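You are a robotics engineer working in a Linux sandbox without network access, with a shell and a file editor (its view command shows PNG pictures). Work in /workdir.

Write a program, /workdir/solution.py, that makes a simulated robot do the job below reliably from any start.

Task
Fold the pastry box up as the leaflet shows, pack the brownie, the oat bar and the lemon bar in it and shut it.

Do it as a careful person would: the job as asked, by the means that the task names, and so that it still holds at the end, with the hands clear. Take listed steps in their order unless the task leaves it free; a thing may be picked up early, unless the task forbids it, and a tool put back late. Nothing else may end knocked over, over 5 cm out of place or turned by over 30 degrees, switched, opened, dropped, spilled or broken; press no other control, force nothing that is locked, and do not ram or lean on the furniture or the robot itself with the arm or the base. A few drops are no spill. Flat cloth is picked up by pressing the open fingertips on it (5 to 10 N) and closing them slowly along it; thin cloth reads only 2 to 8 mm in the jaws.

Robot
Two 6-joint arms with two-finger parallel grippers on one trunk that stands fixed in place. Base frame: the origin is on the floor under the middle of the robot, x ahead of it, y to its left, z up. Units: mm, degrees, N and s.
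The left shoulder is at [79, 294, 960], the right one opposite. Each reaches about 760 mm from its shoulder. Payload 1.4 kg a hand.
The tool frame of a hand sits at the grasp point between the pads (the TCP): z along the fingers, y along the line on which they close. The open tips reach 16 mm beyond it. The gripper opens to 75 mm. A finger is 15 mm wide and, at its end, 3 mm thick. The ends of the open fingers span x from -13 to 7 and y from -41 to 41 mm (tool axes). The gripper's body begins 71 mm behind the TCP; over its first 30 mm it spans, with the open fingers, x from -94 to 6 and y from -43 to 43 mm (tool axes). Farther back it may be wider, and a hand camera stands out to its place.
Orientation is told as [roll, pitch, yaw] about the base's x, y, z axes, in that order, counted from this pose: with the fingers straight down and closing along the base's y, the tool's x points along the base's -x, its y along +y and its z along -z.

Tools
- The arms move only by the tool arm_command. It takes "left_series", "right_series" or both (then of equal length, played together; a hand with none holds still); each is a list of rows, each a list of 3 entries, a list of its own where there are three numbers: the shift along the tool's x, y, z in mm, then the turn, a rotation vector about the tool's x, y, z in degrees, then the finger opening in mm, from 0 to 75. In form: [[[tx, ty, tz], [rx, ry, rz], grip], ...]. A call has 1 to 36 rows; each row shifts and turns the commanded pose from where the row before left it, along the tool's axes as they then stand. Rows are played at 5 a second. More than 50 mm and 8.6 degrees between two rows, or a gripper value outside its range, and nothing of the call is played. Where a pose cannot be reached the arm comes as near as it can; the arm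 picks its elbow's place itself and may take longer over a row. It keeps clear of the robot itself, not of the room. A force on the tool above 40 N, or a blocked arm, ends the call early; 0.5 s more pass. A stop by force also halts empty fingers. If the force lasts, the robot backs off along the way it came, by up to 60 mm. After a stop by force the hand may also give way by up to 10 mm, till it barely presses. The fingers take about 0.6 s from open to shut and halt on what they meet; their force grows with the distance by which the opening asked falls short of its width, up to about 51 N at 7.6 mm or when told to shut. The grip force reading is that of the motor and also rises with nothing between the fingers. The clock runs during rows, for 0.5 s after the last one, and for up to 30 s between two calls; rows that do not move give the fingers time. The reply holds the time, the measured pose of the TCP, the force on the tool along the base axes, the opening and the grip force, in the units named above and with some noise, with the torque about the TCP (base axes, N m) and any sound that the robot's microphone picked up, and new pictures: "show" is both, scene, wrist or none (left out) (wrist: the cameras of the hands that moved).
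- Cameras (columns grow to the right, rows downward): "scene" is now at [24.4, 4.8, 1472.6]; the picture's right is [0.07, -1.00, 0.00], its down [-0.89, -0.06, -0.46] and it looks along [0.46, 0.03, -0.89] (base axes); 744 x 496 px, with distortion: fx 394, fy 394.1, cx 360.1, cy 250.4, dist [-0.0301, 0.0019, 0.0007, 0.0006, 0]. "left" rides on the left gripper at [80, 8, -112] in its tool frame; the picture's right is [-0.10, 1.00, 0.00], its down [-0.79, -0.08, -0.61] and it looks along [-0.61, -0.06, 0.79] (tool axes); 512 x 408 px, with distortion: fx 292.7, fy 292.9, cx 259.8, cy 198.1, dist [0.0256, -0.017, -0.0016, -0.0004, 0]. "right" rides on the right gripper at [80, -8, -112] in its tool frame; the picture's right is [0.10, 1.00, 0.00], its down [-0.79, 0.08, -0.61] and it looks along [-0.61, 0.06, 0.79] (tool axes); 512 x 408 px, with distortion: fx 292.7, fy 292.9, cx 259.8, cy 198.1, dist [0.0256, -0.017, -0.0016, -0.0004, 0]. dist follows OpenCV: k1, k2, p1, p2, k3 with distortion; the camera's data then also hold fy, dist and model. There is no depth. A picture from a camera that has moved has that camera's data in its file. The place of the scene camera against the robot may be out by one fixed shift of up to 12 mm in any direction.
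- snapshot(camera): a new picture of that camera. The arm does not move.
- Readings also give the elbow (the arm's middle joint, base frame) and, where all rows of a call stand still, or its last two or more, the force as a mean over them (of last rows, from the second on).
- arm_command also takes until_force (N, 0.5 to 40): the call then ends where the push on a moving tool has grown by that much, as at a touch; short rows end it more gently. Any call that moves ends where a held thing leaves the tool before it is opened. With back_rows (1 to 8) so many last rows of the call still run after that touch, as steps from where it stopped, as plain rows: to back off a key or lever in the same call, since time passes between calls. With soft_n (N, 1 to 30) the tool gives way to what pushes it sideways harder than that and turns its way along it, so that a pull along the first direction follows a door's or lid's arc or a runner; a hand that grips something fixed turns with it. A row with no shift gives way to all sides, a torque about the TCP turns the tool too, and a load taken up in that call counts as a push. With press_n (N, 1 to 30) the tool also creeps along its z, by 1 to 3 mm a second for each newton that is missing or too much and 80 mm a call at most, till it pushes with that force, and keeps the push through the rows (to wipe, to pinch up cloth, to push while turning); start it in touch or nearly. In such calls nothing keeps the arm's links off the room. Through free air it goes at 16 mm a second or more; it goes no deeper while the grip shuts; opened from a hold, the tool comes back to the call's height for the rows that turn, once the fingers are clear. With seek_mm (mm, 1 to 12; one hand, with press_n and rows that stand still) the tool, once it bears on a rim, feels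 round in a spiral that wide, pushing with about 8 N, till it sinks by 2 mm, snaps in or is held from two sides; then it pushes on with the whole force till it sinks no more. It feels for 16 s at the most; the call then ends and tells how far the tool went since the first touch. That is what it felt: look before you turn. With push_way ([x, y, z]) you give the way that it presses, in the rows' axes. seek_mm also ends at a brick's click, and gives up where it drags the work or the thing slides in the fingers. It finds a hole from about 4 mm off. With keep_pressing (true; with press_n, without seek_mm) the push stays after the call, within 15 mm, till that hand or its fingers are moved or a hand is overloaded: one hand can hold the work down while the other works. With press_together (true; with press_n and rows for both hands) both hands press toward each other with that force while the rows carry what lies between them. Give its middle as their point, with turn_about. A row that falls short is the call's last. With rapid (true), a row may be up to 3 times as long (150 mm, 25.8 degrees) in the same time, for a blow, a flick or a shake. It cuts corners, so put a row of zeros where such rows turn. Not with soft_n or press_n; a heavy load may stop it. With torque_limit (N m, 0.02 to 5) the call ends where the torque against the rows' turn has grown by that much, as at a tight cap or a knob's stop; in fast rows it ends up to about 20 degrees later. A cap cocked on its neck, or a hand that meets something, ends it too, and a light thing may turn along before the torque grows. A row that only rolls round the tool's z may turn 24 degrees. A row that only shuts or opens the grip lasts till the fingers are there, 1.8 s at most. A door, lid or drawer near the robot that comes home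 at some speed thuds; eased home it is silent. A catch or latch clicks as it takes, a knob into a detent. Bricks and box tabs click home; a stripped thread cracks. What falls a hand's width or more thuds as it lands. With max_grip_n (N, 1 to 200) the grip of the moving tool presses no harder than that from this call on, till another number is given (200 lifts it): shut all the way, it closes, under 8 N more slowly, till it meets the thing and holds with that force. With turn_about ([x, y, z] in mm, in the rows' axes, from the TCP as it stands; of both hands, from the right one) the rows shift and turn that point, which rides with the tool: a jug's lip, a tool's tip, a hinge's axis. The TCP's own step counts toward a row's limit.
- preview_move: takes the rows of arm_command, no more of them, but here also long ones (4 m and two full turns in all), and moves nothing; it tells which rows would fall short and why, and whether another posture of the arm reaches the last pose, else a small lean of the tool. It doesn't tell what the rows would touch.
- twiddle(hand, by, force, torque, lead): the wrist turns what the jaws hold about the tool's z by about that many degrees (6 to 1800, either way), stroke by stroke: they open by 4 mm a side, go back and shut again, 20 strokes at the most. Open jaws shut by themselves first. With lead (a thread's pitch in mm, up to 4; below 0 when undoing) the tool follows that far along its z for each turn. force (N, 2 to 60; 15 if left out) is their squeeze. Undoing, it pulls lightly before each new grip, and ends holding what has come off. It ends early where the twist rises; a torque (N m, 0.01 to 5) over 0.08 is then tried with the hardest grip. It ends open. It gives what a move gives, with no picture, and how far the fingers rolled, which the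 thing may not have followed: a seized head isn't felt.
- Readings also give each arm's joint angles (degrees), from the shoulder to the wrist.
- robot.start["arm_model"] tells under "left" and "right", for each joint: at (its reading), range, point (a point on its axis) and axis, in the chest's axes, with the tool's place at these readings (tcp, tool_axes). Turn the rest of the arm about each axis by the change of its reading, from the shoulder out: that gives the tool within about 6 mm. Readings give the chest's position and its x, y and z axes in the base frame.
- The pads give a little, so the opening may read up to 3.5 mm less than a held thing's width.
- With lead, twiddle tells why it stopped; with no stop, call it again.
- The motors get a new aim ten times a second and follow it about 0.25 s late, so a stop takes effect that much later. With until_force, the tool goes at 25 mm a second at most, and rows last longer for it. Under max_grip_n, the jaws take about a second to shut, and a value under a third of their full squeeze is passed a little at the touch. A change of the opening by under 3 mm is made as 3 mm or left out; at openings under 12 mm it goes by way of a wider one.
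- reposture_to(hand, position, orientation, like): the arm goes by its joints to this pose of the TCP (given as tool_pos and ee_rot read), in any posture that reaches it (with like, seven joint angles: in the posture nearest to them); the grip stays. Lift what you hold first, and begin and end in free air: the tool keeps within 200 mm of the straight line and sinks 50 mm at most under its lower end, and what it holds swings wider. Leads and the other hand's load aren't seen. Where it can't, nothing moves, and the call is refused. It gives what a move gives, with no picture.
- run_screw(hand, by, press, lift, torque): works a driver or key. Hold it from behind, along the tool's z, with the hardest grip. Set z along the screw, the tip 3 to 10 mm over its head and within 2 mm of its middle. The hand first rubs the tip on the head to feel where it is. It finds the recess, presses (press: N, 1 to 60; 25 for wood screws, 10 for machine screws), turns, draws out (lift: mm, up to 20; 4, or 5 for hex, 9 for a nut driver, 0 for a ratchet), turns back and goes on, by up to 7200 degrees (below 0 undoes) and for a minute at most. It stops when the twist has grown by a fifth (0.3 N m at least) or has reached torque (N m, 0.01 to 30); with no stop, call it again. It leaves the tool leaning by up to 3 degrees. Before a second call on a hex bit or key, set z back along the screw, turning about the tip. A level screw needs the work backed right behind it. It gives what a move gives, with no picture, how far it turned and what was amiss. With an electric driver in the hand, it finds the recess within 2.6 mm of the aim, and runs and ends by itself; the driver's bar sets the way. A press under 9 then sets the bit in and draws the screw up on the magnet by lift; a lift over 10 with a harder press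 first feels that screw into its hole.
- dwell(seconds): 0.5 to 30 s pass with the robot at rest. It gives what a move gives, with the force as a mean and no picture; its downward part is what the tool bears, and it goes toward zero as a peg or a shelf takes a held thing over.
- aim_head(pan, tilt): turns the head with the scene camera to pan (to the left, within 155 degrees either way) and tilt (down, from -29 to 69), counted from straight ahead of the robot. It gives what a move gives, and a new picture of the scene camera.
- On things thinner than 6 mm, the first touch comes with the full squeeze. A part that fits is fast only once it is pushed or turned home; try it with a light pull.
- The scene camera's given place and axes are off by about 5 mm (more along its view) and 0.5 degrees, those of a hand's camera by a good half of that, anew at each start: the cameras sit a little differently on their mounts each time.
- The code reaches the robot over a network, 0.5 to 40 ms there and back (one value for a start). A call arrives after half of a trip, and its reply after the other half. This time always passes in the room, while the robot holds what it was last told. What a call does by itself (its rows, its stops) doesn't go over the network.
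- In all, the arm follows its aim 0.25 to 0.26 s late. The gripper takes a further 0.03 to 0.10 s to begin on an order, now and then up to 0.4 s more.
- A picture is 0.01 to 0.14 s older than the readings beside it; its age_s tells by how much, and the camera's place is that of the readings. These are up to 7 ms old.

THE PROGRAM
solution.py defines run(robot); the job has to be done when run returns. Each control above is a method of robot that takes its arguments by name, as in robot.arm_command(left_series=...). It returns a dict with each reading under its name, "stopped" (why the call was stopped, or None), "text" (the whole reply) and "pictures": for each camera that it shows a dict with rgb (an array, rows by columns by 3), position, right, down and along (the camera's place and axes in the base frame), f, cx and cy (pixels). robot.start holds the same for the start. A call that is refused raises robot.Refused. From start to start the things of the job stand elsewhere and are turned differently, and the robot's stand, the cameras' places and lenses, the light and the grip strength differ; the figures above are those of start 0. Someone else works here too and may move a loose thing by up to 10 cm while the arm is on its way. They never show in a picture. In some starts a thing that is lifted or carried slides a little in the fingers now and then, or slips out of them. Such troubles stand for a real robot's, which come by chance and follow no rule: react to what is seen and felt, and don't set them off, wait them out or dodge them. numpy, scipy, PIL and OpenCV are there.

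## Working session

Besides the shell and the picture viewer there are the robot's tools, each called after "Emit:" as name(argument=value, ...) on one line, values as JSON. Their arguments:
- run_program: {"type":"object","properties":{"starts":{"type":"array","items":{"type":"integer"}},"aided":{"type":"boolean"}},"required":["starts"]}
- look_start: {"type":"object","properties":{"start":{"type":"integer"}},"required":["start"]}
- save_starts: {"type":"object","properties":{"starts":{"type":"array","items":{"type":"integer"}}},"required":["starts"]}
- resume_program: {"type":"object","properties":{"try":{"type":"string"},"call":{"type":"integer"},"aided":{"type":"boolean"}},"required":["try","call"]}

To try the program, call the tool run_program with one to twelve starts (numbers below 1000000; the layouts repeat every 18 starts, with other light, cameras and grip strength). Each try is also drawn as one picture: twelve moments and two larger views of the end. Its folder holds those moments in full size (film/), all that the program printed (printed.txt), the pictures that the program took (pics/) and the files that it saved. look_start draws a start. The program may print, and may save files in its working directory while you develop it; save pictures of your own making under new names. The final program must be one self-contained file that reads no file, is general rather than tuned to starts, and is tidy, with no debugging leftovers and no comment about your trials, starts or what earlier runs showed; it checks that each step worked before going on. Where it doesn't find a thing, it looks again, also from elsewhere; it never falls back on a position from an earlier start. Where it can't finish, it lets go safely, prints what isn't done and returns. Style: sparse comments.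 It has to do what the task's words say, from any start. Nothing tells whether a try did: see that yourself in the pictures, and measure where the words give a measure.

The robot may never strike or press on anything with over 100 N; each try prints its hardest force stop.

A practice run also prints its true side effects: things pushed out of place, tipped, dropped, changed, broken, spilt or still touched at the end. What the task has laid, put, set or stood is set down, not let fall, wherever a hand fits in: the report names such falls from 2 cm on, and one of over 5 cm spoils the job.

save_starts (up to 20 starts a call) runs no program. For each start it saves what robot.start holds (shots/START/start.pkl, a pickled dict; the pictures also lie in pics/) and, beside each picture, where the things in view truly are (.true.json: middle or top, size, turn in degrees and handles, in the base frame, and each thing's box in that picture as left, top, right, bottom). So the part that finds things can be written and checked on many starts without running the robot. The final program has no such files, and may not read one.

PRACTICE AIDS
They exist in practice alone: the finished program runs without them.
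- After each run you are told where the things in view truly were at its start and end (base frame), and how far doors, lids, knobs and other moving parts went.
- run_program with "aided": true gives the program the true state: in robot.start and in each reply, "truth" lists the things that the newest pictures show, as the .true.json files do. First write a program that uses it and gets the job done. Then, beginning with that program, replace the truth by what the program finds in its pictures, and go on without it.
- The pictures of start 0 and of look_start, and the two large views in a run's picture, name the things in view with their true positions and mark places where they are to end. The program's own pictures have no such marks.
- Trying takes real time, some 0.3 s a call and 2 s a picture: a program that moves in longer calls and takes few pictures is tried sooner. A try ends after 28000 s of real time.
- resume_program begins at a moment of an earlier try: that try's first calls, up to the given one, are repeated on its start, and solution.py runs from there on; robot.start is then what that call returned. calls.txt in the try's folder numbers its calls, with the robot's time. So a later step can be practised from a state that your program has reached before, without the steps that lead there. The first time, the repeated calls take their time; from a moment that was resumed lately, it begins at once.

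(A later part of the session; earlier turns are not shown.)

```bash
cd /workdir; cat src/j_tray.py
```

```text
# ---------------------------------------------------------------- folding the tray
# Card springs back: a crease keeps about 0.63 of what it was bent beyond its first 11 degrees.

def kept(angle):
    return max(0.63 * (angle - 11), 0)


def on_panel(along, angle, r, n=0):
    """In a crease's frame: the point r out on its panel and n over it."""
    return vec(along, r * cosd(angle) - n * sind(angle), r * sind(angle) + n * cosd(angle))


WIDTH = {'far side': 55.3, 'near side': 55.3, 'inner': 53.5}
SPAN = {'far side': 60, 'near side': 60, 'inner': 20}


class Pinch(Step):
    """Takes a lying panel between crease and edge and rolls it up as far as the grip lasts."""

    def __init__(self, angles, name):
        self.name, self.start, self.crease = name, angles.get(name, 0), hinge(angles, name)
        self.after, self.root = {**angles, name: 36}, np.interp(self.start, (8, 18), (1, -2))
        options = combinations(np.linspace(-SPAN[name], SPAN[name], 5), (1, -1), (40, 48, 58))
        along, flip, top = options.T[..., None]
        lean = top * (0, 0, 0.5, 1)
        self.sketch(options, abs(along) / 20 + (58 - top) / 2, back_off(self.pose(along, flip, lean, 62), (30, 0, 0, 0)), 62,
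                    {**angles, name: self.start + lean}, with_children([name]))

    def pose(self, along, flip, lean, opening):
        return self.crease @ jaws(on_panel(along, lean, self.root, CARD / 2), lean - np.degrees(2.7 / opening), opening, flip)

    def do(self, job, side, along, flip, top):
        width, press = WIDTH[self.name] * cosd(self.start) - self.root, -22 * Z

        def pose(lean, opening=width):
            return job.box @ self.pose(along, flip, lean, opening)

        job.approach(side, pose(0, width + 7), width + 7)
        job.go(side, pose(0, width + 7), force=ramp(press, 5, 2))
        job.go(side, pose(0, width + vec(4, 0, 0, 0, 0, 0)), width - 7, press, max_grip_n=14)
        if self.start > 8 and job.squeeze(side) < 8:
            job.go(side, pose(0, [width - 4] * 6), width - 16, press)
        lean, top, rate = 0, min(top, round(78 - self.start)), 0.25 if self.start < 10 else 0.5
        while lean < top and job.squeeze(side) > 2.5:
            leans = np.arange(lean, min(top, lean + 4) + 0.01, rate)[1:] if lean else np.arange(1.0, 8)
            job.go(side, pose(leans), force=press, point=TIP + (inner_tip(width, flip) - TIP) * np.minimum(leans / 3, 1)[:, None])
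            lean = leans[-1]
        held = job.squeeze(side) > 2.5
        job.note('pinched', lean, held, job.opening(side))
        job.angles[self.name] = max(self.start, kept(self.start + lean - (0 if held else 4)))
        if held:
            job.wait(4)
            leans = np.arange(lean, 0.45 * lean, -3)
            job.go(side, pose(leans), force=press, point=inner_tip(width, flip))
            lean = leans[-1]
        job.go(side, up(vec(0, 3, 3, 3, 3)) @ pose(lean), [job.hands[side].grip] * 2 + [width + 10])
        job.withdraw(side, 35)
        return {self.name: 6}


def squeeze_pose(crease, along, flip, opening, height=CARD / 2):
    return crease @ jaws(vec(along, -1.5, height), 0, opening, flip)


def squeeze_up(job, side, name, along, flip):
    """Shuts the jaws on a propped panel, which stands it upright between them."""
    crease = job.box @ hinge(job.angles, name)
    wide = min(71, WIDTH[name] * cosd(job.angles[name]) + 9)
    job.approach(side, squeeze_pose(crease, along, flip, wide), wide + 3, 30 + 25 * sind(job.angles[name]))
    job.go(side, squeeze_pose(crease, along, flip, wide), force=ramp(-18 * Z, 4), point=inner_tip(wide, flip))
    openings = np.r_[np.linspace(wide, 3, int(wide / 3.2) + 2), 3, 3]
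    press = -Z * np.interp(openings, (20, 35), (10, 18))[:, None]
    job.go(side, squeeze_pose(crease, along, flip, openings), openings, press, inner_tip(openings, flip), max_grip_n=30)
    job.note('squeezed', job.opening(side))
    if 7 < job.opening(side) < 32:
        job.set_grip(side, 0, 4, max_grip_n=200)
    if job.opening(side) > 9:
        job.angles[name] = 22
        raise Failed(f'the {name} did not stand up')
    job.angles[name] = kept(90)


def bend(job, side, path, name, force=None):
    """Clamps a panel, takes it along the path and holds it there: a crease needs some seconds to take its set."""
    job.go(side, path[0], [0] * 4, max_grip_n=200)
    job.note('clamped', job.opening(side))
    if not 0.8 < job.opening(side) < 7:
        raise Failed(f'missed the {name}')
    job.busy[side] = path
    job.go(side, path, force=force)
    job.wait(8)
    job.note('turned', job.opening(side))
    if job.opening(side) < 0.8:
        raise Failed(f'the {name} slipped out')


class Fold(Step):
    """Takes a propped side by its faces and bends it well past upright."""
    TOP = 152

    def __init__(self, angles, name):
        self.name, self.crease, self.after = name, hinge(angles, name), {**angles, name: 84}
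        options = combinations(np.linspace(-60, 60, 5), (1, -1), (0, -12, 12, -24, 24, -36, 36))
        along, flip, skew = options.T[..., None]
        poses = join(back_off(squeeze_pose(self.crease, along, flip, vec(64, 64, 3)), (40, 0, 0)),
                     back_off(self.pose(along, flip, skew, vec(88, 120, self.TOP)), (50, 0, 0)))
        self.sketch(options, abs(along) / 20 + abs(skew) / 4, poses, (64, 64, 3, 30, 3, 3),
                    {**angles, name: vec(35, 35, 90, 88, 120, self.TOP)}, with_children([name]))

    def pose(self, along, flip, skew, angle):
        return self.crease @ turn(X, angle) @ by_faces(along, 15, -90, flip, skew)

    def do(self, job, side, along, flip, skew):
        def pose(angle):
            return up(np.interp(angle, (90, 130), (0, 4))) @ job.box @ self.pose(along, flip, skew, angle)

        squeeze_up(job, side, self.name, along, flip)
        job.wait(3)
        # The jaws would lift the blank if they slid up the loaded card, so they open for the higher grip.
        openings, heights = through([(3, 1.5), (48, 1.5), (48, 15), (6, 15)], (6, 3, 9))
        job.go(side, squeeze_pose(job.box @ self.crease, along, flip, openings, heights), openings, max_grip_n=200)
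        job.go(side, job.box @ self.pose(along, flip, skew * np.linspace(0, 1, 7), 90), 6)
        bend(job, side, pose(np.linspace(90, self.TOP, 16)), self.name)
        job.go(side, pose(np.linspace(self.TOP, 88, 12)))
        job.angles[self.name] = 84
        job.set_grip(side, 30)
        job.withdraw(side, 52)
        return {}


def outward(name):
    """Along a flap's crease, +1 or -1: toward an ear's top or a wing's front end."""
    return np.sign(PANELS[name].outline[:, 0].mean())


class Ear(Step):
    """Takes an ear by its faces from above and turns it in, in two strokes if the wrist can't do it in one."""

    def __init__(self, angles, name):
        self.name, self.before, self.side = name, dict(angles), PANELS[name].parent
        self.start, self.after = angles.get(name, 0), {**angles, name: 88}
        self.helper = Finger(angles, (0, -50, 50), (30, -20, 70, -65, 125, -125, 185, 240))
        options = combinations((1, -1), (0, 12, -12, 24, -24), (152, 147) if self.start > 20 else (152, 147, 110, 90, 70), (0, 14))
        flip, skew, top, lead = options.T[..., None]
        turned = self.start + lead + (top - self.start - lead) * (0, 0, 0.5, 1)
        self.sketch(options, abs(skew) / 4 + (152 - top) / 4 + 6 * (top < 130) + lead / 3,
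                    back_off(self.pose(flip, skew, turned), (30, 0, 0, 0)), (34, 34, 3, 3), self.folds(turned), [name, self.side])

    def folds(self, angle):
        lean = self.before[self.side]
        return {**self.before, self.name: angle, self.side: np.interp(angle - self.start, (0, 20), (lean, min(lean, 83)))}

    def pose(self, flip, skew, angle):
        s = outward(self.name)
        return unfold(self.folds(angle))[self.name] @ by_faces(40.5 * s, 45, 90 + 90 * s, flip, skew)

    def do(self, job, side, flip, skew, top, lead):
        angles = np.linspace(self.start + lead, top, int((top - self.start) / 6) + 2)
        path = job.box @ self.pose(flip, skew, angles)
        job.approach(side, path[0], 36)
        bend(job, side, path, self.name)
        job.angles[self.name] = max(kept(top), self.start)
        job.go(side, path[angles > kept(top) - 2][::-1])
        job.set_grip(side, 24)
        job.withdraw(side, 32)
        return {self.name: 2}


class Lift(Step):
    """Takes the propped inner wall by its faces and raises the front wall with it."""
    name = 'front wall'

    def __init__(self, angles):
        self.helper, self.after = Finger(angles, (0, -45, 45), (50, 70, 25, 0)), {**angles, 'front': 41, 'top': 0, 'inner': 32}
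        options = combinations((0, 20, -20), (1, -1), (0, 14, -14, 28, -28))
        along, flip, skew = options.T[..., None]
        poses = join(back_off(squeeze_pose(hinge({}, 'inner'), along, flip, vec(60, 60)), (35, 0)),
                     back_off(self.pose(along, flip, skew, vec(0, 90, 45)), (0, 0, 35)))
        shape = {**angles, 'front': vec(0, 0, 0, 90, 45), 'top': vec(0, 0, 45, 0, 10), 'inner': vec(35, 35, 45, 0, 35)}
        self.sketch(options, abs(along) / 10 + abs(skew) / 4, poses, (60, 60, 3, 3, 40), shape, FRONT_PANELS)

    def pose(self, along, flip, skew, angle, r=35):
        return unfold({'front': angle, 'top': (90 - angle) / 2, 'inner': (90 - angle) / 2})['inner'] @ by_faces(along, r, -90, flip, skew)

    def do(self, job, side, along, flip, skew):
        def pose(angle):
            return job.box @ self.pose(along, flip, skew, angle)

        squeeze_up(job, side, 'inner', along, flip)
        job.go(side, job.box @ self.pose(along, flip, skew * vec(0, 0, 0.2, 0.5, 0.8, 1), 0, vec(3, 8, 15, 22, 29, 35)), 6)
        angles = np.linspace(0, 90, 21)
        pull = 2.5 * vec(0, sind(angles), cosd(angles)) * np.minimum(angles / 20, 1)[:, None]
        bend(job, side, pose(angles), 'inner wall', pull @ job.box[:3, :3].T)
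        job.go(side, pose(np.linspace(90, 45, 9)))
        job.angles = self.after
        job.set_grip(side, 40)
        job.withdraw(side, 35)
        return {'front': 8}


class Lock(Step):
    """Turns the inner wall over the ears with open jaws and presses its tabs home with the palm."""
    name, bearing = 'inner wall', vec(0, -93, 0)
    PALM = vec(-94, 0, -64)
    # The inner fingertip's distance from the base's middle and its height, then lean, opening, share of the skew and rows.
    SWEEP = np.array([(190, 78, 0, 45, 0, 0), (100, 88, 0, 45, 0, 11), (80, 86, -12, 58, 0, 5), (66, 78, -25, 58, 0, 5),
                      (60, 66, -25, 48, 0, 5), (58, 56, -18, 43, 0, 5), (57, 49, -12.4, 42, 0, 5), (60, 38, -9, 38.5, 0.23, 7),
                      (66, 30, -3.6, 32, 0.64, 7), (72, 26, 0, 26, 1, 7)])

    def __init__(self, angles):
        self.helper = Finger(angles, (0, -45, 45), (50, 70, 25, 125))
        self.after = {**angles, **dict.fromkeys(WALLS, 90), 'grips': 3}
        options = combinations((45, 60, 72), (1, -1), (22, 18))
        along, flip, skew = options.T[..., None]
        shape = {**angles, 'front': vec(41, 41, 90, 90), 'top': vec(0, 0, 20, 80), 'inner': vec(32, 32, 60, 95)}
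        self.sketch(options, (along - 45) / 8 + (22 - skew), self.pose(along, flip, skew, *self.SWEEP[[0, 0, 3, 9], :5].T),
                    (45, 45, 58, 26), shape, FRONT_PANELS)

    def pose(self, along, flip, skew, y, z, lean, opening, share):
        return FRONT @ jaws(vec(along * flip, y, z - 2.1 * (22 - skew) * share), lean, opening, flip, skew * share)

    def do(self, job, side, along, flip, skew):
        keys = through(self.SWEEP[:, :5], self.SWEEP[1:, 5].astype(int))
        path = job.box @ self.pose(along, flip, skew, *keys)
        job.fly(side, path[0], 45)
        job.make_sure(side)
        job.busy[side] = None
        job.go(side, path, keys[3], ramp(job.box[:3, :3] @ vec(0, 1.5, -2), 12, len(path) - 12))
        job.angles.update(front=51, top=31, inner=70)
        job.heard = ''

        def press(*keys):
            force, opening = through(keys, 8)
            width = np.maximum(opening, 9.5)
            job.go(side, job.box @ self.pose(along, flip, skew, 98.3 - width, 24, 0, width, 1), opening, -force[:, None] * Z, self.PALM)
            job.note('pressed', keys[-1], job.opening(side), job.heard)

        press((0, 26), (12, 26))
        self.helper.leave(job, OTHER[side])
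        force, opening = 12, 26
        for attempt in range(7):
            try:
                press((force, opening), (20, opening / 2 + 3), (20, 6))
                force, opening = min(28 + attempt, 33), 19 if attempt % 3 == 0 else 14
                press((20, 6), (force, opening), (force, opening))
            except Stopped:
                force, opening = 5, job.opening(side)
            if job.heard.count('click') >= 2:
                job.angles = self.after
                break
        press((force, opening), (0, opening), (0, 24 if locked(job.angles) else 45))
        job.go(side, up(vec(5, 15, 30, 45)) @ job.hands[side].aim)
        del job.busy[side]
        return {} if locked(job.angles) else {'front': 15}


class Seat(Step):
    """Presses the front wall's top home with a fingertip: its tabs creep out a little at each grip."""
    name, bearing = 'front wall', vec(0, -93, 0)

    def __init__(self, angles):
        self.after = {**angles, 'grips': 0}
        options = combinations((0, 30, -30), (90, -90, 55, -55, 125, -125), (0, 12, -12, 24, -24))
        along, yaw, lean = options.T[..., None]
        self.sketch(options, abs(along) / 15 + abs(abs(yaw) - 90) / 10 + abs(lean) / 4, back_off(self.pose(along, yaw, lean), (25, 0)),
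                    (0, 0), dict(angles), FRONT_PANELS)

    def pose(self, along, yaw, lean):
        return move(along, -92, 58.5) @ attitude(yaw, 0, lean) @ frame(-TIP)

    def do(self, job, side, *option):
        T = job.box @ self.pose(*option)
        job.approach(side, T, 0, 25)
        job.go(side, T, force=ramp(-28 * Z, 8, 10))
        sunk = origin(T)[2] - origin(job.pose(side))[2]
        job.note('seated', sunk)
        job.go(side, T, force=ramp(-28 * Z, 5)[::-1] + 5 * Z)
        job.withdraw(side, 25)
        if sunk > 9:
            raise Failed('missed the top of the front wall')
        job.angles = self.after
        return {}
```

```bash
cd /workdir; cat src/k_lid.py src/l_run.py; cat dev.py; cat cv.py
```

```text
# ---------------------------------------------------------------- the lid

PUSHERS = combinations((0, 40, -40), (1, -1), (0, 12, -12, 24, -24, 36, -36, 48, -48))


def pusher(option, shape, lean, r, off=0):
    """Shut fingers against the lid's outside, r from its hinge, coming from behind."""
    along, flip, skew = option
    return jaws(origin(unfold(shape)['lid'] @ move(along, r, -CARD / 2 - off)), -lean, 0, flip, skew)


def lid_angle(angles):
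    return angles.get('back', 0) + angles.get('lid', 0)


class Raise(Step):
    """Tips the tray so that a finger gets under the lid, and stands the back wall and the lid up."""
    name = 'back wall'
    # Tilt, then the back wall and the lid as the finger would have them, and its lean.
    KEYS = np.array([(45, -22, -14, 66), (45, -8, -4, 66), (20, 22, 6, 66), (0, 52, 13, 63), (0, 90, 24, 55), (0, 28, 5, 60)])

    def __init__(self, angles):
        self.after, self.r = {**angles, 'back': 34, 'lid': 7}, 152 if angles.get('flap', 0) > 25 else 200
        self.tipped = {**angles, 'tilt': 45, 'back': angles.get('back', 0) - 9, 'lid': angles.get('lid', 0) - 5}
        tilt, back, lid, lean = self.KEYS[[0, 0, 2, 3, 4, 5]].T
        poses = back_off(pusher(PUSHERS.T[..., None], {'tilt': tilt, 'back': back, 'lid': lid}, lean, self.r), (30, 0, 0, 0, 0, 12))
        shape = {**angles, 'tilt': tilt, 'back': np.r_[[self.tipped['back']] * 2, back[2:5], 34],
                 'lid': np.r_[[self.tipped['lid']] * 2, lid[2:5], 7]}
        self.helper = WallGrip(shape)
        self.sketch(PUSHERS, abs(PUSHERS[:, 0]) / 20 + abs(PUSHERS[:, 2]) / 6, poses, [0] * 6, shape, LID_PANELS)

    def do(self, job, side, *option):
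        other = OTHER[side]
        grip = inv(job.box) @ job.hands[other].aim

        def pose(tilt, back, lid, lean):
            return job.box @ pusher(option, {'tilt': tilt, 'back': back, 'lid': lid}, lean, self.r)

        job.stand_aside(side, card=apply(job.box, self.swept))
        job.go(other, job.box @ tipped(np.linspace(0, 45, 18)) @ grip)
        job.angles = self.tipped
        job.approach(side, pose(*self.KEYS[0]), 0, check=False)
        keys = through(self.KEYS[:5], (5, 12, 10, 14))
        job.play({side: pose(*keys), other: job.box @ tipped(keys[0]) @ grip})
        job.angles = self.after
        job.wait(8)
        job.go(side, pose(*through(self.KEYS[[4, 3, 5]], 8)))
        job.withdraw(side, 12)
        return {'back': 12, 'lid': 3}


class Wing(Step):
    """Takes a wing of the raised lid by its faces, from the lid's end, and turns it in."""

    def __init__(self, angles, name):
        self.name, self.before, self.start = name, dict(angles), angles.get(name, 0)
        self.after = {**angles, name: 84}
        self.helper = WallGrip({**angles, 'tilt': vec(0, 24)})
        options = combinations((0, 12, 24), (0, 12, -12, 24), (150, 140))
        tilt, skew, top = options.T[..., None]
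        turned = self.start + (top - self.start) * (0, 0, 0.5, 1)
        self.sketch(options, tilt / 6 + abs(skew) / 4 + (150 - top), back_off(self.pose(tilt, skew, turned), (55, 0, 0, 0)), (60, 60, 3, 3),
                    {**angles, name: turned, 'tilt': tilt, 'flap': angles.get('flap', 0) - vec(0, 0, 0, 35)}, [name, 'lid', 'flap'])

    def pose(self, tilt, skew, angle):
        s = outward(self.name)
        return unfold({**self.before, 'tilt': tilt, self.name: angle})[self.name] @ by_faces(144 * s, 32, 90 + 90 * s, s, skew)

    def do(self, job, side, tilt, skew, top):
        other = OTHER[side]
        angles = np.linspace(self.start, top, int((top - self.start) / 5) + 2)
        path = job.box @ self.pose(tilt, skew, angles)
        tipping = job.box @ tipped(np.linspace(0, tilt, 10)) @ inv(job.box) @ job.hands[other].aim
        job.go(other, tipping)
        job.angles['tilt'] = tilt
        job.approach(side, path[0], 60, 55, check=False)
        bend(job, side, path, self.name)
        job.angles[self.name] = max(kept(top) - 3, self.start)
        job.go(side, path[angles > kept(top) - 6][::-1])
        job.set_grip(side, 30)
        job.withdraw(side, 55)
        job.go(other, tipping[::-1])
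        del job.angles['tilt']
        return {self.name: 6, 'back': 4}


class Flap(Step):
    """Takes the flap by its faces and bends it over, letting the lid down as far as the arm needs."""
    name, TOP = 'flap', 152

    def __init__(self, angles):
        self.before, self.start = dict(angles), angles.get('flap', 0)
        self.helper, self.after = WallGrip(self.before), {**angles, 'flap': 88, 'back': 4, 'lid': 3}
        options = combinations((0, 30, -30), (1, -1), (0, 12, -12, 24, -24), (0, 0.3, 0.6))
        along, flip, skew, share = options.T[..., None]
        turned = vec(self.start, self.start, max(self.start, 60), self.TOP, 88)
        shape = self.folds(turned, share)
        self.sketch(options, abs(along) / 20 + abs(skew) / 4 + 4 * share, back_off(self.pose(along, flip, skew, shape), (60, 0, 0, 0, 50)),
                    (60, 60, 3, 3, 30), shape, ['flap'])

    def folds(self, angle, share):
        left = 1 - (1 - share) * np.minimum((angle - self.start) / 60, 1)
        return {**self.before, 'flap': angle, 'back': left * self.before['back'], 'lid': left * self.before['lid']}

    def pose(self, along, flip, skew, shape):
        return unfold(shape)['flap'] @ by_faces(along, 15, -90, flip, skew)

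    def do(self, job, side, along, flip, skew, share):
        angles = np.linspace(self.start, self.TOP, 40)
        path = job.box @ self.pose(along, flip, skew, self.folds(angles, share))
        job.approach(side, path[0], 60, 60)
        bend(job, side, path, 'flap', -Z * np.maximum(angles[:, None] - 70, 0) / 30)
        job.go(side, path[angles > 85][::-1])
        job.angles = {**self.after, 'back': 5 + share * self.before['back']}
        job.set_grip(side, 30)
        job.withdraw(side, 50)
        return {'back': 8, 'flap': 6}


class Tucker:
    """A helper that holds the front wall down with a fingertip, and then pushes the flap in behind it."""
    opening, touch = 0, ('flap', 'front', 'top', 'inner')
    options = combinations((0, 30, -30), (1, -1), (0, 15, -15, 30, -30))
    cost = abs(options[:, 0]) / 15 + abs(options[:, 2]) / 6

    def __init__(self, shape):
        self.shape, self.option = shape, None

    @staticmethod
    def on_wall(option):
        along, flip, skew = option
        return FRONT @ jaws(vec(along, 92.5, 57), -32, 0, flip, skew)

    @staticmethod
    def on_flap(option, lid, flap):
        along, flip, skew = option
        P = origin(unfold({'back': 90, 'lid': lid, 'flap': flap})['flap'] @ move(-along, 28, -CARD))
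        return FRONT @ jaws(apply(FRONT, P), -45, 0, flip, skew)

    def poses(self, side, boxes):
        option = self.options.T[..., None]
        return boxes[:, None, None] @ join(back_off(self.on_wall(option), (25, 0, 0)), back_off(self.on_flap(option, vec(65, 78, 78), vec(89, 105, 105)), (0, 0, 50)))

    def take(self, job, side, option):
        self.option = self.options[option]
        T = job.box @ self.on_wall(self.option)
        job.approach(side, T, 0, 25)
        job.go(side, T, force=ramp(-6 * Z, 4, 1))


class Close(Step):
    """Pushes the lid over from behind while the helper tucks the flap in, and presses it down."""
    name, bearing = 'lid', vec(0, -30, 0)

    def __init__(self, angles):
        back, lid = angles['back'], angles['lid']
        self.after = {**angles, 'back': 90, 'lid': 90, 'flap': 90}
        # The back wall, the lid, and the finger's lean, distance from the hinge and distance off the lid.
        self.keys = np.array([(back, lid, 66, 150, 18), (max(back, 60), max(lid, 15), 66, 150, 0), (90, max(lid, 30), 55, 140, 0),
                              (90, 55, 48, 130, 0), (90, 65, 45, 130, 0), (90, 78, 45, 130, 0), (90, 90, 35, 130, 0)])
        keys = self.keys[[0, 0, 2, 4, 5, 6]].T
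        shape = {**angles, 'back': keys[0], 'lid': keys[1]}
        self.helper = Tucker(shape)
        self.sketch(PUSHERS, abs(PUSHERS[:, 0]) / 15 + abs(PUSHERS[:, 2]) / 6, back_off(self.pose(PUSHERS.T[..., None], *keys), (38, 0, 0, 0, 0, 0)),
                    [0] * 6, shape, LID_PANELS)

    def pose(self, option, back, lid, lean, r, off=0):
        return pusher(option, {'back': back, 'lid': lid}, lean, r, off)

    def do(self, job, side, *option):
        other, tucker = OTHER[side], self.helper

        def pose(*keys):
            return job.box @ self.pose(option, *keys)

        def tucking(lid, flap):
            return job.box @ tucker.on_flap(tucker.option, lid, flap)

        job.approach(side, pose(*self.keys[0]), 0, 38, check=False)
        job.go(side, pose(*through(self.keys[:4], 10)))
        wall, flap = tucker.on_wall(tucker.option), job.angles['flap']
        job.go(other, join(job.box @ move(0, vec(0, 0, -15), vec(0, 3, 8)) @ wall, tucking(55, flap - 29), tucking(55, flap - 29)))
        lid, flap = through([(55, flap - 29), (64, flap - 19), (65, flap), (70, 105), (78, 105)], (6, 5, 7, 8))
        job.play({side: pose(90, lid, np.interp(lid, (55, 64), (48, 45)), 130), other: tucking(lid, flap)})
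        job.go(other, back_off(tucking(78, 105), (4, 8)))
        job.withdraw(other, 45)
        for keys in np.array_split(through(self.keys[5:], 14), 3, axis=1):
            job.go(side, pose(*keys))
            lag = (origin(job.pose(side)) - origin(job.hands[side].aim))[2]
            job.note('closing', keys[1, -1], lag)
            if lag > 6:
                break
        else:
            job.go(side, pose(*self.keys[-1]), force=ramp(-10 * Z, 4))
            job.wait(3)
            job.angles = self.after
        job.go(side, up(np.arange(0, 60, 4)) @ job.hands[side].true(read_pose(job.reading, side)))
        job.withdraw(side, 20)
        return {'lid': 8, 'back': 4}


def remaining(angles, shift=0):
    """The leaflet's steps that are still to be done; shift changes the order among like ones."""
    steps = []

    def due(name, least):
        return angles.get(name, 0) < least

    def add(kind, *name):
        nonlocal angles
        if kind in (Wing, Flap, Close) and lid_angle(angles) < 30:
            add(Raise)
        if kind is not Seat and angles.get('grips', 0) >= (1 if kind is Close else 3):
            add(Seat)
        steps.append(kind(angles, *name))
        angles = steps[-1].after

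    def rolled(names):
        return names[shift % len(names):] + names[:shift % len(names)]

    if not locked(angles):
        for name in rolled(SIDES):
            if due(name, 31):
                add(Pinch, name)
            if due(name, 72):
                add(Fold, name)
        if due('inner', 31) and due('front', 20):
            add(Pinch, 'inner')
        for name in rolled(EARS):
            if due(name, 80):
                add(Ear, name)
        if due('front', 20):
            add(Lift)
        add(Lock)
    for name in rolled(WINGS):
        if due(name, 70):
            add(Wing, name)
    if due('flap', 70):
        add(Flap)
    if due('lid', 84) or due('back', 80):
        add(Close)
    return steps
# ---------------------------------------------------------------- the job

class Job(Planner):
    def advance(self):
        """Does the next thing; tells whether there was any."""
        steps = remaining(self.angles)
        if not steps:
            return False
        if self.missing():
            self.seek_cakes()
        step = next((s for s in (remaining(self.angles, shift)[0] for shift in range(4)) if self.can(s)), None)
        if step is None:
            self.place_for(steps)
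        elif isinstance(step, Close) and self.cakes:
            self.pack(self.nearest_first()[0])
        else:
            self.perform(step)
        return True

    def unload(self):
        """Puts a cake that is still in the hand back, or else down where it is."""
        side, name, grip = self.load
        self.wait(1)
        if self.holds_cake():
            with contextlib.suppress(Failed):
                return self.set_down(self.cakes[name])
        if self.holds_cake():
            height = origin(self.pose(side) @ inv(grip))[2] - TABLE
            with contextlib.suppress(Failed):
                self.go(side, up(-np.linspace(0, height, 20)) @ self.pose(side), until_force=8)
        self.load = None
        del self.cakes[name]

    def let_go(self):
        """Sets down what the hands hold and draws them out, the working hand before its helper."""
        if self.load:
            self.unload()
        for side, way in reversed(list(self.busy.items())):
            with contextlib.suppress(Failed):
                if way is None:
                    self.go(side, self.pose(side))
                else:
                    i = np.argmin(sum(apart(way, self.pose(side))))
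                    self.go(side, join(line(self.hands[side].aim, way[i], 6, 3), way[i // 2:i + 1][::-1]))
            with contextlib.suppress(Failed):
                self.set_grip(side, max(self.opening(side) + 16, 36) if self.opening(side) > 0.8 else 0, 4, max_grip_n=200)
                self.withdraw(side, 55)
        self.busy = {}
        self.angles = {**self.angles, 'tilt': 0}

    def recover(self):
        self.let_go()
        fixed = WALLS if locked(self.angles) else ()
        self.observe({name: 12 for name in self.doubted if name not in fixed})
        self.doubted = ()

    def work(self):
        self.survey()
        troubles, upset = 0, False
        for _ in range(90):
            try:
                if upset:
                    self.recover()
                upset = False
                if not self.advance():
                    return
            except Failed as trouble:
                self.note('TROUBLE', trouble)
                troubles, upset = troubles + 1, True
                if troubles > 12:
                    raise
        raise Failed('it takes too many attempts')


def run(robot):
    job = Job(robot)
    try:
        job.work()
    except (Failed, robot.Refused) as trouble:
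        with contextlib.suppress(robot.Refused):
            job.let_go()
        undone = [step.name for step in remaining(job.angles)] + [name for name in CAKES if name not in job.packed]
        print(f'Gave up, as {trouble}. Not folded or packed:', ', '.join(undone))
# development wrapper: call counter, truth, checkpoints
import sys,pickle,os,time
sys.path.insert(0,'/workdir')
import core
from core import *
np.set_printoptions(precision=1,suppress=True,linewidth=200)
class Counted:
    def __init__(s,robot,n=0): s.r=robot; s.n=n; s.start=robot.start; s.Refused=robot.Refused; s.truth={}; s.fresh=[]; s.job=None; s.log=open('log.pkl','wb'); s.take(robot.start)
    def take(s,r):
        for t in r.get('truth') or []: s.truth[t['name'].replace('pastry box ','')]=t
        if r.get('truth'): s.fresh=[t['name'].replace('pastry box ','') for t in r['truth']]
    def __getattr__(s,k):
        f=getattr(s.r,k)
        def g(**a):
            s.n+=1
            try: r=f(**a)
            except s.Refused as e: print('  [%d] REFUSED'%s.n,k,e); s.n-=1; raise
            s.take(r)
            J=s.job; pickle.dump((s.n,k,a,{x:v for x,v in r.items() if x not in ('pictures','text','truth')},J and {x:h.command for x,h in J.hands.items()}),s.log); s.log.flush()
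            for k2 in r:
                if not k2.startswith(('left','right','chest','head pan','time','text','pictures','truth','stop','taken')) or (k2=='stopped' and r[k2]): print('  [%d]'%s.n,k2,str(r[k2]).replace('the commanded pose is now the measured one','').replace('stopped in ','')[:110])
            for l in r['text'].split('\n'):
                if l.split(':')[0] not in r and 'joints allow' not in l and l.strip(): print('  [%d] TEXT'%s.n,l[:200])
            return r
        return g
def fmt(w):
    if isinstance(w,np.ndarray) and w.shape==(4,4): return '(%.1f %.1f %.0f y%.1f)'%(*origin(w)-(0,0,740),yaw_of(w))
    if isinstance(w,dict): return '{'+' '.join(f'{k}={fmt(v)}' for k,v in w.items())+'}'
    return '%.1f'%w if isinstance(w,(float,np.floating)) else str(w)
SHORT={'front':'front wall','top':'wall top','inner':'inner wall','back':'back wall','lid':'lid','flap':'lid flap'}
for a,b in (('near','left'),('far','right')): SHORT.update({a+' side':b+' side',a+' front ear':b+' front ear',a+' back ear':b+' back ear',a+' wing':b+' lid wing'})
def tangles(r,fresh=False): return {k:r.truth[v]['now'] for k,v in SHORT.items() if v in r.truth and 'now' in r.truth[v] and (not fresh or v in r.fresh)}
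def tbox(r):
    t=r.truth.get('pastry box'); return None if t is None else on_table(*t['centre'][:2],t['yaw'])
def pack_view(v):
    d={k:x for k,x in v.__dict__.items() if k not in ('rgb','colour','red','warm','tint')}; d['png']=cv2.imencode('.png',v.rgb)[1]; return d
def unpack_view(d):
    v=View(dict(rgb=cv2.imdecode(d['png'],1),right=X,down=Y,along=Z,position=(0,0,0),f=1,cx=0,cy=0)); v.__dict__.update(d); return v
def note(s,*w):
    r=s.robot
    if w[0]=='observe':
        _,box,ang,agree,expected,views=w; tb=tbox(r); ta=tangles(r)
        pickle.dump(dict(views=[pack_view(v) for v in views],before=s.box,angles=dict(s.angles),box=box,found=ang,tbox=tb,tangles=ta,fresh=tangles(r,True)),open('obs_%04d.pkl'%r.n,'wb'))
        w=('observe',box,'%d/%d'%(agree,expected),*['%s %.0f>%.0f (%.0f)'%(k,s.angles.get(k,0),v,ta.get(k,np.nan)) for k,v in ang.items()])
        if tb is not None: w+=('err',np.r_[origin(box)[:2]-origin(tb)[:2],wrap(yaw_of(box)-yaw_of(tb))])
    if w[0]=='close':
        pickle.dump(dict(view=pack_view(w[-1]),name=w[1],near=s.cakes[w[1]],found=w[2],truth=r.truth.get(w[1])),open('close_%04d.pkl'%r.n,'wb')); w=w[:-1]
    if w[0]=='still': pickle.dump(dict(view=pack_view(w[-1]),name=w[1],near=s.cakes[w[1]]),open('still_%04d.pkl'%r.n,'wb')); w=w[:-1]
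    if w[0] in ('close','cake') and w[1] in r.truth: t=r.truth[w[1]]; w+=('true',np.array(t['centre'][:2]),t['yaw'])
    if w[0]=='sure' and w[1]<1.5 and w[3]>0.8*w[4]: return
    if w[0]=='calibrated': w=w[:-1]
    print('[%d]'%r.n,*map(fmt,w),flush=True)
core.Surveyor.note=note
def save(name,J):
    r,rd=J.robot,J.reading; J.robot=None; J.reading={k:v for k,v in rd.items() if k!='pictures'}
    pickle.dump((r.n,J.__dict__,r.truth),open(name+'.pkl','wb')); J.robot,J.reading=r,rd; print('CHECKPOINT',name,'call',r.n)
def load(path,robot,cls=None):
    n,d,truth=pickle.load(open(f'/workdir/runs/{path}.pkl','rb')); cls=cls or getattr(core,'Job',Surveyor); J=cls.__new__(cls); J.__dict__.update(d); J.robot=Counted(robot,n); J.robot.truth={**truth,**J.robot.truth}; J.robot.job=J; return J
def quiet(J): J.robot.aim_head(pan=150,tilt=-25)
def begin(robot,cls=None):
    J=(cls or getattr(core,'Job',Planner))(Counted(robot)); J.robot.job=J; return J
def calls(path):
    f=open('/workdir/runs/'+path+'/log.pkl','rb'); out=[]
    while True:
        try: out.append(pickle.load(f))
        except EOFError: return out
_settle=Rig.settle
def settle(s,side):
    c=s.hands[side].command; d,a=apart(c,read_pose(s.reading,side))
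    if d>6 or a>2:
        q=joints_for(side,c); S=arm_spheres(side,q,s.opening(side)); g=CHEST.distance(S[:-3])-RADII[:-3]
        print('  [%d] HELD'%s.robot.n,side,'%.1f %.1f'%(d,a),'q',q,'dq',np.delete(s.reading[side+'_joint angles'],2)-q,'tip',apply(c,TIP),'chest',g.argmin(),g.min().round(),'F',s.reading[side+'_ft_force'])
    _settle(s,side)
Rig.settle=settle
_adv=core.Job.advance
def advance(s):
    if hasattr(s.robot,'truth'):
        r,rd=s.robot,s.reading; s.robot=None; s.reading={k:v for k,v in rd.items() if k!='pictures'}; d=dict(s.__dict__); d['last_view']=pack_view(s.last_view)
        d['hands']={k:copy.copy(h) for k,h in s.hands.items()}
        for h in d['hands'].values(): h.tips=[]
        pickle.dump((r.n,d,r.truth),open('ck%04d.pkl'%r.n,'wb')); s.robot,s.reading=r,rd
        ta=tangles(r); bad={k:'%.0f/%.0f'%(s.angles.get(k,0),v) for k,v in ta.items() if abs(s.angles.get(k,0)-v)>9}
        if bad: print('  off:',bad)
    return _adv(s)
core.Job.advance=advance
def resume(path,robot):
    J=load(path,robot)
    if isinstance(J.last_view,dict): J.last_view=unpack_view(J.last_view)
    return J
def go(robot,path=None,stop=4):
    J=resume(path,robot) if path else begin(robot)
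    if path: J.survey=lambda:None
    count=[0]
    def note2(*w):
        note(J,*w)
        if w[0]=='TROUBLE':
            count[0]+=1
            if count[0]>=stop: raise SystemError('enough')
    core.Surveyor.note=lambda s,*w:note2(*w)
    if path:
        del J.survey; core.Surveyor.survey=lambda s:None
    try: J.work(); print('ALL DONE')
    except (Failed,SystemError) as e: print('GAVE UP',e)
    print('final',{k:round(v) for k,v in tangles(J.robot).items()}); quiet(J)

CHEAT=[False]
_obs=core.Surveyor.observe
def observe(s,loose=None,views=()):
    _obs(s,loose,views)
    if CHEAT[0] and hasattr(s.robot,'truth'):
        for k,v in tangles(s.robot,True).items():
            if k in (loose or {}) and abs(s.angles.get(k,0)-v)>6: print('  CHEAT',k); s.angles={**s.angles,k:v}
core.Surveyor.observe=observe
def spy(J,*names):
    J.robot.snapshot(camera='scene'); t=tangles(J.robot); return ' '.join('%s=%.0f'%(k,t.get(k,np.nan)) for k in names)
def trace(J,side,*names):
    """prints the truth after every move"""
    play=Rig.play
    def p(s,*a,**k):
        try: play(s,*a,**k)
        finally:
            T=inv(s.box)@s.pose(side); print('   [%d]'%s.robot.n,spy(s,*names),'tip',apply(T,TIP),'o %.1f g %.1f'%(s.opening(side),s.squeeze(side)),np.round(s.reading[side+'_ft_force']))
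    Rig.play=p
def one(robot,path):
    J=resume(path,robot); return J
def to_file(): sys.stdout=open('full.txt','w',buffering=1)
_go=go
def go(*a): to_file(); _go(*a)
from dev import *
import glob,json
ims=[]
def crop(v,P,r,k):
    u=v.pixels(P).astype(int); im=np.pad(v.rgb,((200,200),(200,200),(0,0)))[u[1]+200-r:u[1]+200+r,u[0]+200-r:u[0]+200+r]
    return cv2.resize(im[...,::-1],(k,k),interpolation=cv2.INTER_CUBIC)
for f in sorted(glob.glob('runs/08[45]*/close_*.pkl')+glob.glob('runs/08[45]*/still_*.pkl')):
    d=pickle.load(open(f,'rb')); v=unpack_view(d['view']); ims.append(crop(v,origin(d['near'])+10*Z,85,150))
for s in range(18):
    r=pickle.load(open(f'shots/{s}/start.pkl','rb')); v=View(r['pictures']['scene'])
    for t in json.load(open(glob.glob(f'shots/{s}/pics/*scene.true.json')[0]))['things']:
        if t['name'] in CAKES and s%2: ims.append(crop(v,np.array(t['centre']),30,150))
ims+=[0*ims[0]]*(-len(ims)%10)
cv2.imwrite('v/a.png',np.vstack([np.hstack(ims[i:i+10]) for i in range(0,len(ims),10)]))
```

Emit:
save_starts(starts=[100,101,102,103,104,105,106,107,108,109,110,111,112,113,114,115,116,117])

```text
shots/100: start.pkl, pics/000_scene.true.json, pics/000_right.true.json, pics/000_left.true.json
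shots/101: start.pkl, pics/000_scene.true.json, pics/000_right.true.json, pics/000_left.true.json
shots/102: start.pkl, pics/000_scene.true.json, pics/000_right.true.json, pics/000_left.true.json
shots/103: start.pkl, pics/000_scene.true.json, pics/000_right.true.json, pics/000_left.true.json
shots/104: start.pkl, pics/000_scene.true.json, pics/000_right.true.json, pics/000_left.true.json
shots/105: start.pkl, pics/000_scene.true.json, pics/000_right.true.json, pics/000_left.true.json
shots/106: start.pkl, pics/000_scene.true.json, pics/000_right.true.json, pics/000_left.true.json
shots/107: start.pkl, pics/000_scene.true.json, pics/000_right.true.json, pics/000_left.true.json
shots/108: start.pkl, pics/000_scene.true.json, pics/000_right.true.json, pics/000_left.true.json
shots/109: start.pkl, pics/000_scene.true.json, pics/000_right.true.json, pics/000_left.true.json
shots/110: start.pkl, pics/000_scene.true.json, pics/000_right.true.json, pics/000_left.true.json
shots/111: start.pkl, pics/000_scene.true.json, pics/000_right.true.json, pics/000_left.true.json
shots/112: start.pkl, pics/000_scene.true.json, pics/000_right.true.json, pics/000_left.true.json
shots/113: start.pkl, pics/000_scene.true.json, pics/000_right.true.json, pics/000_left.true.json
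shots/114: start.pkl, pics/000_scene.true.json, pics/000_right.true.json, pics/000_left.true.json
shots/115: start.pkl, pics/000_scene.true.json, pics/000_right.true.json, pics/000_left.true.json
shots/116: start.pkl, pics/000_scene.true.json, pics/000_right.true.json, pics/000_left.true.json
shots/117: start.pkl, pics/000_scene.true.json, pics/000_right.true.json, pics/000_left.true.json
```

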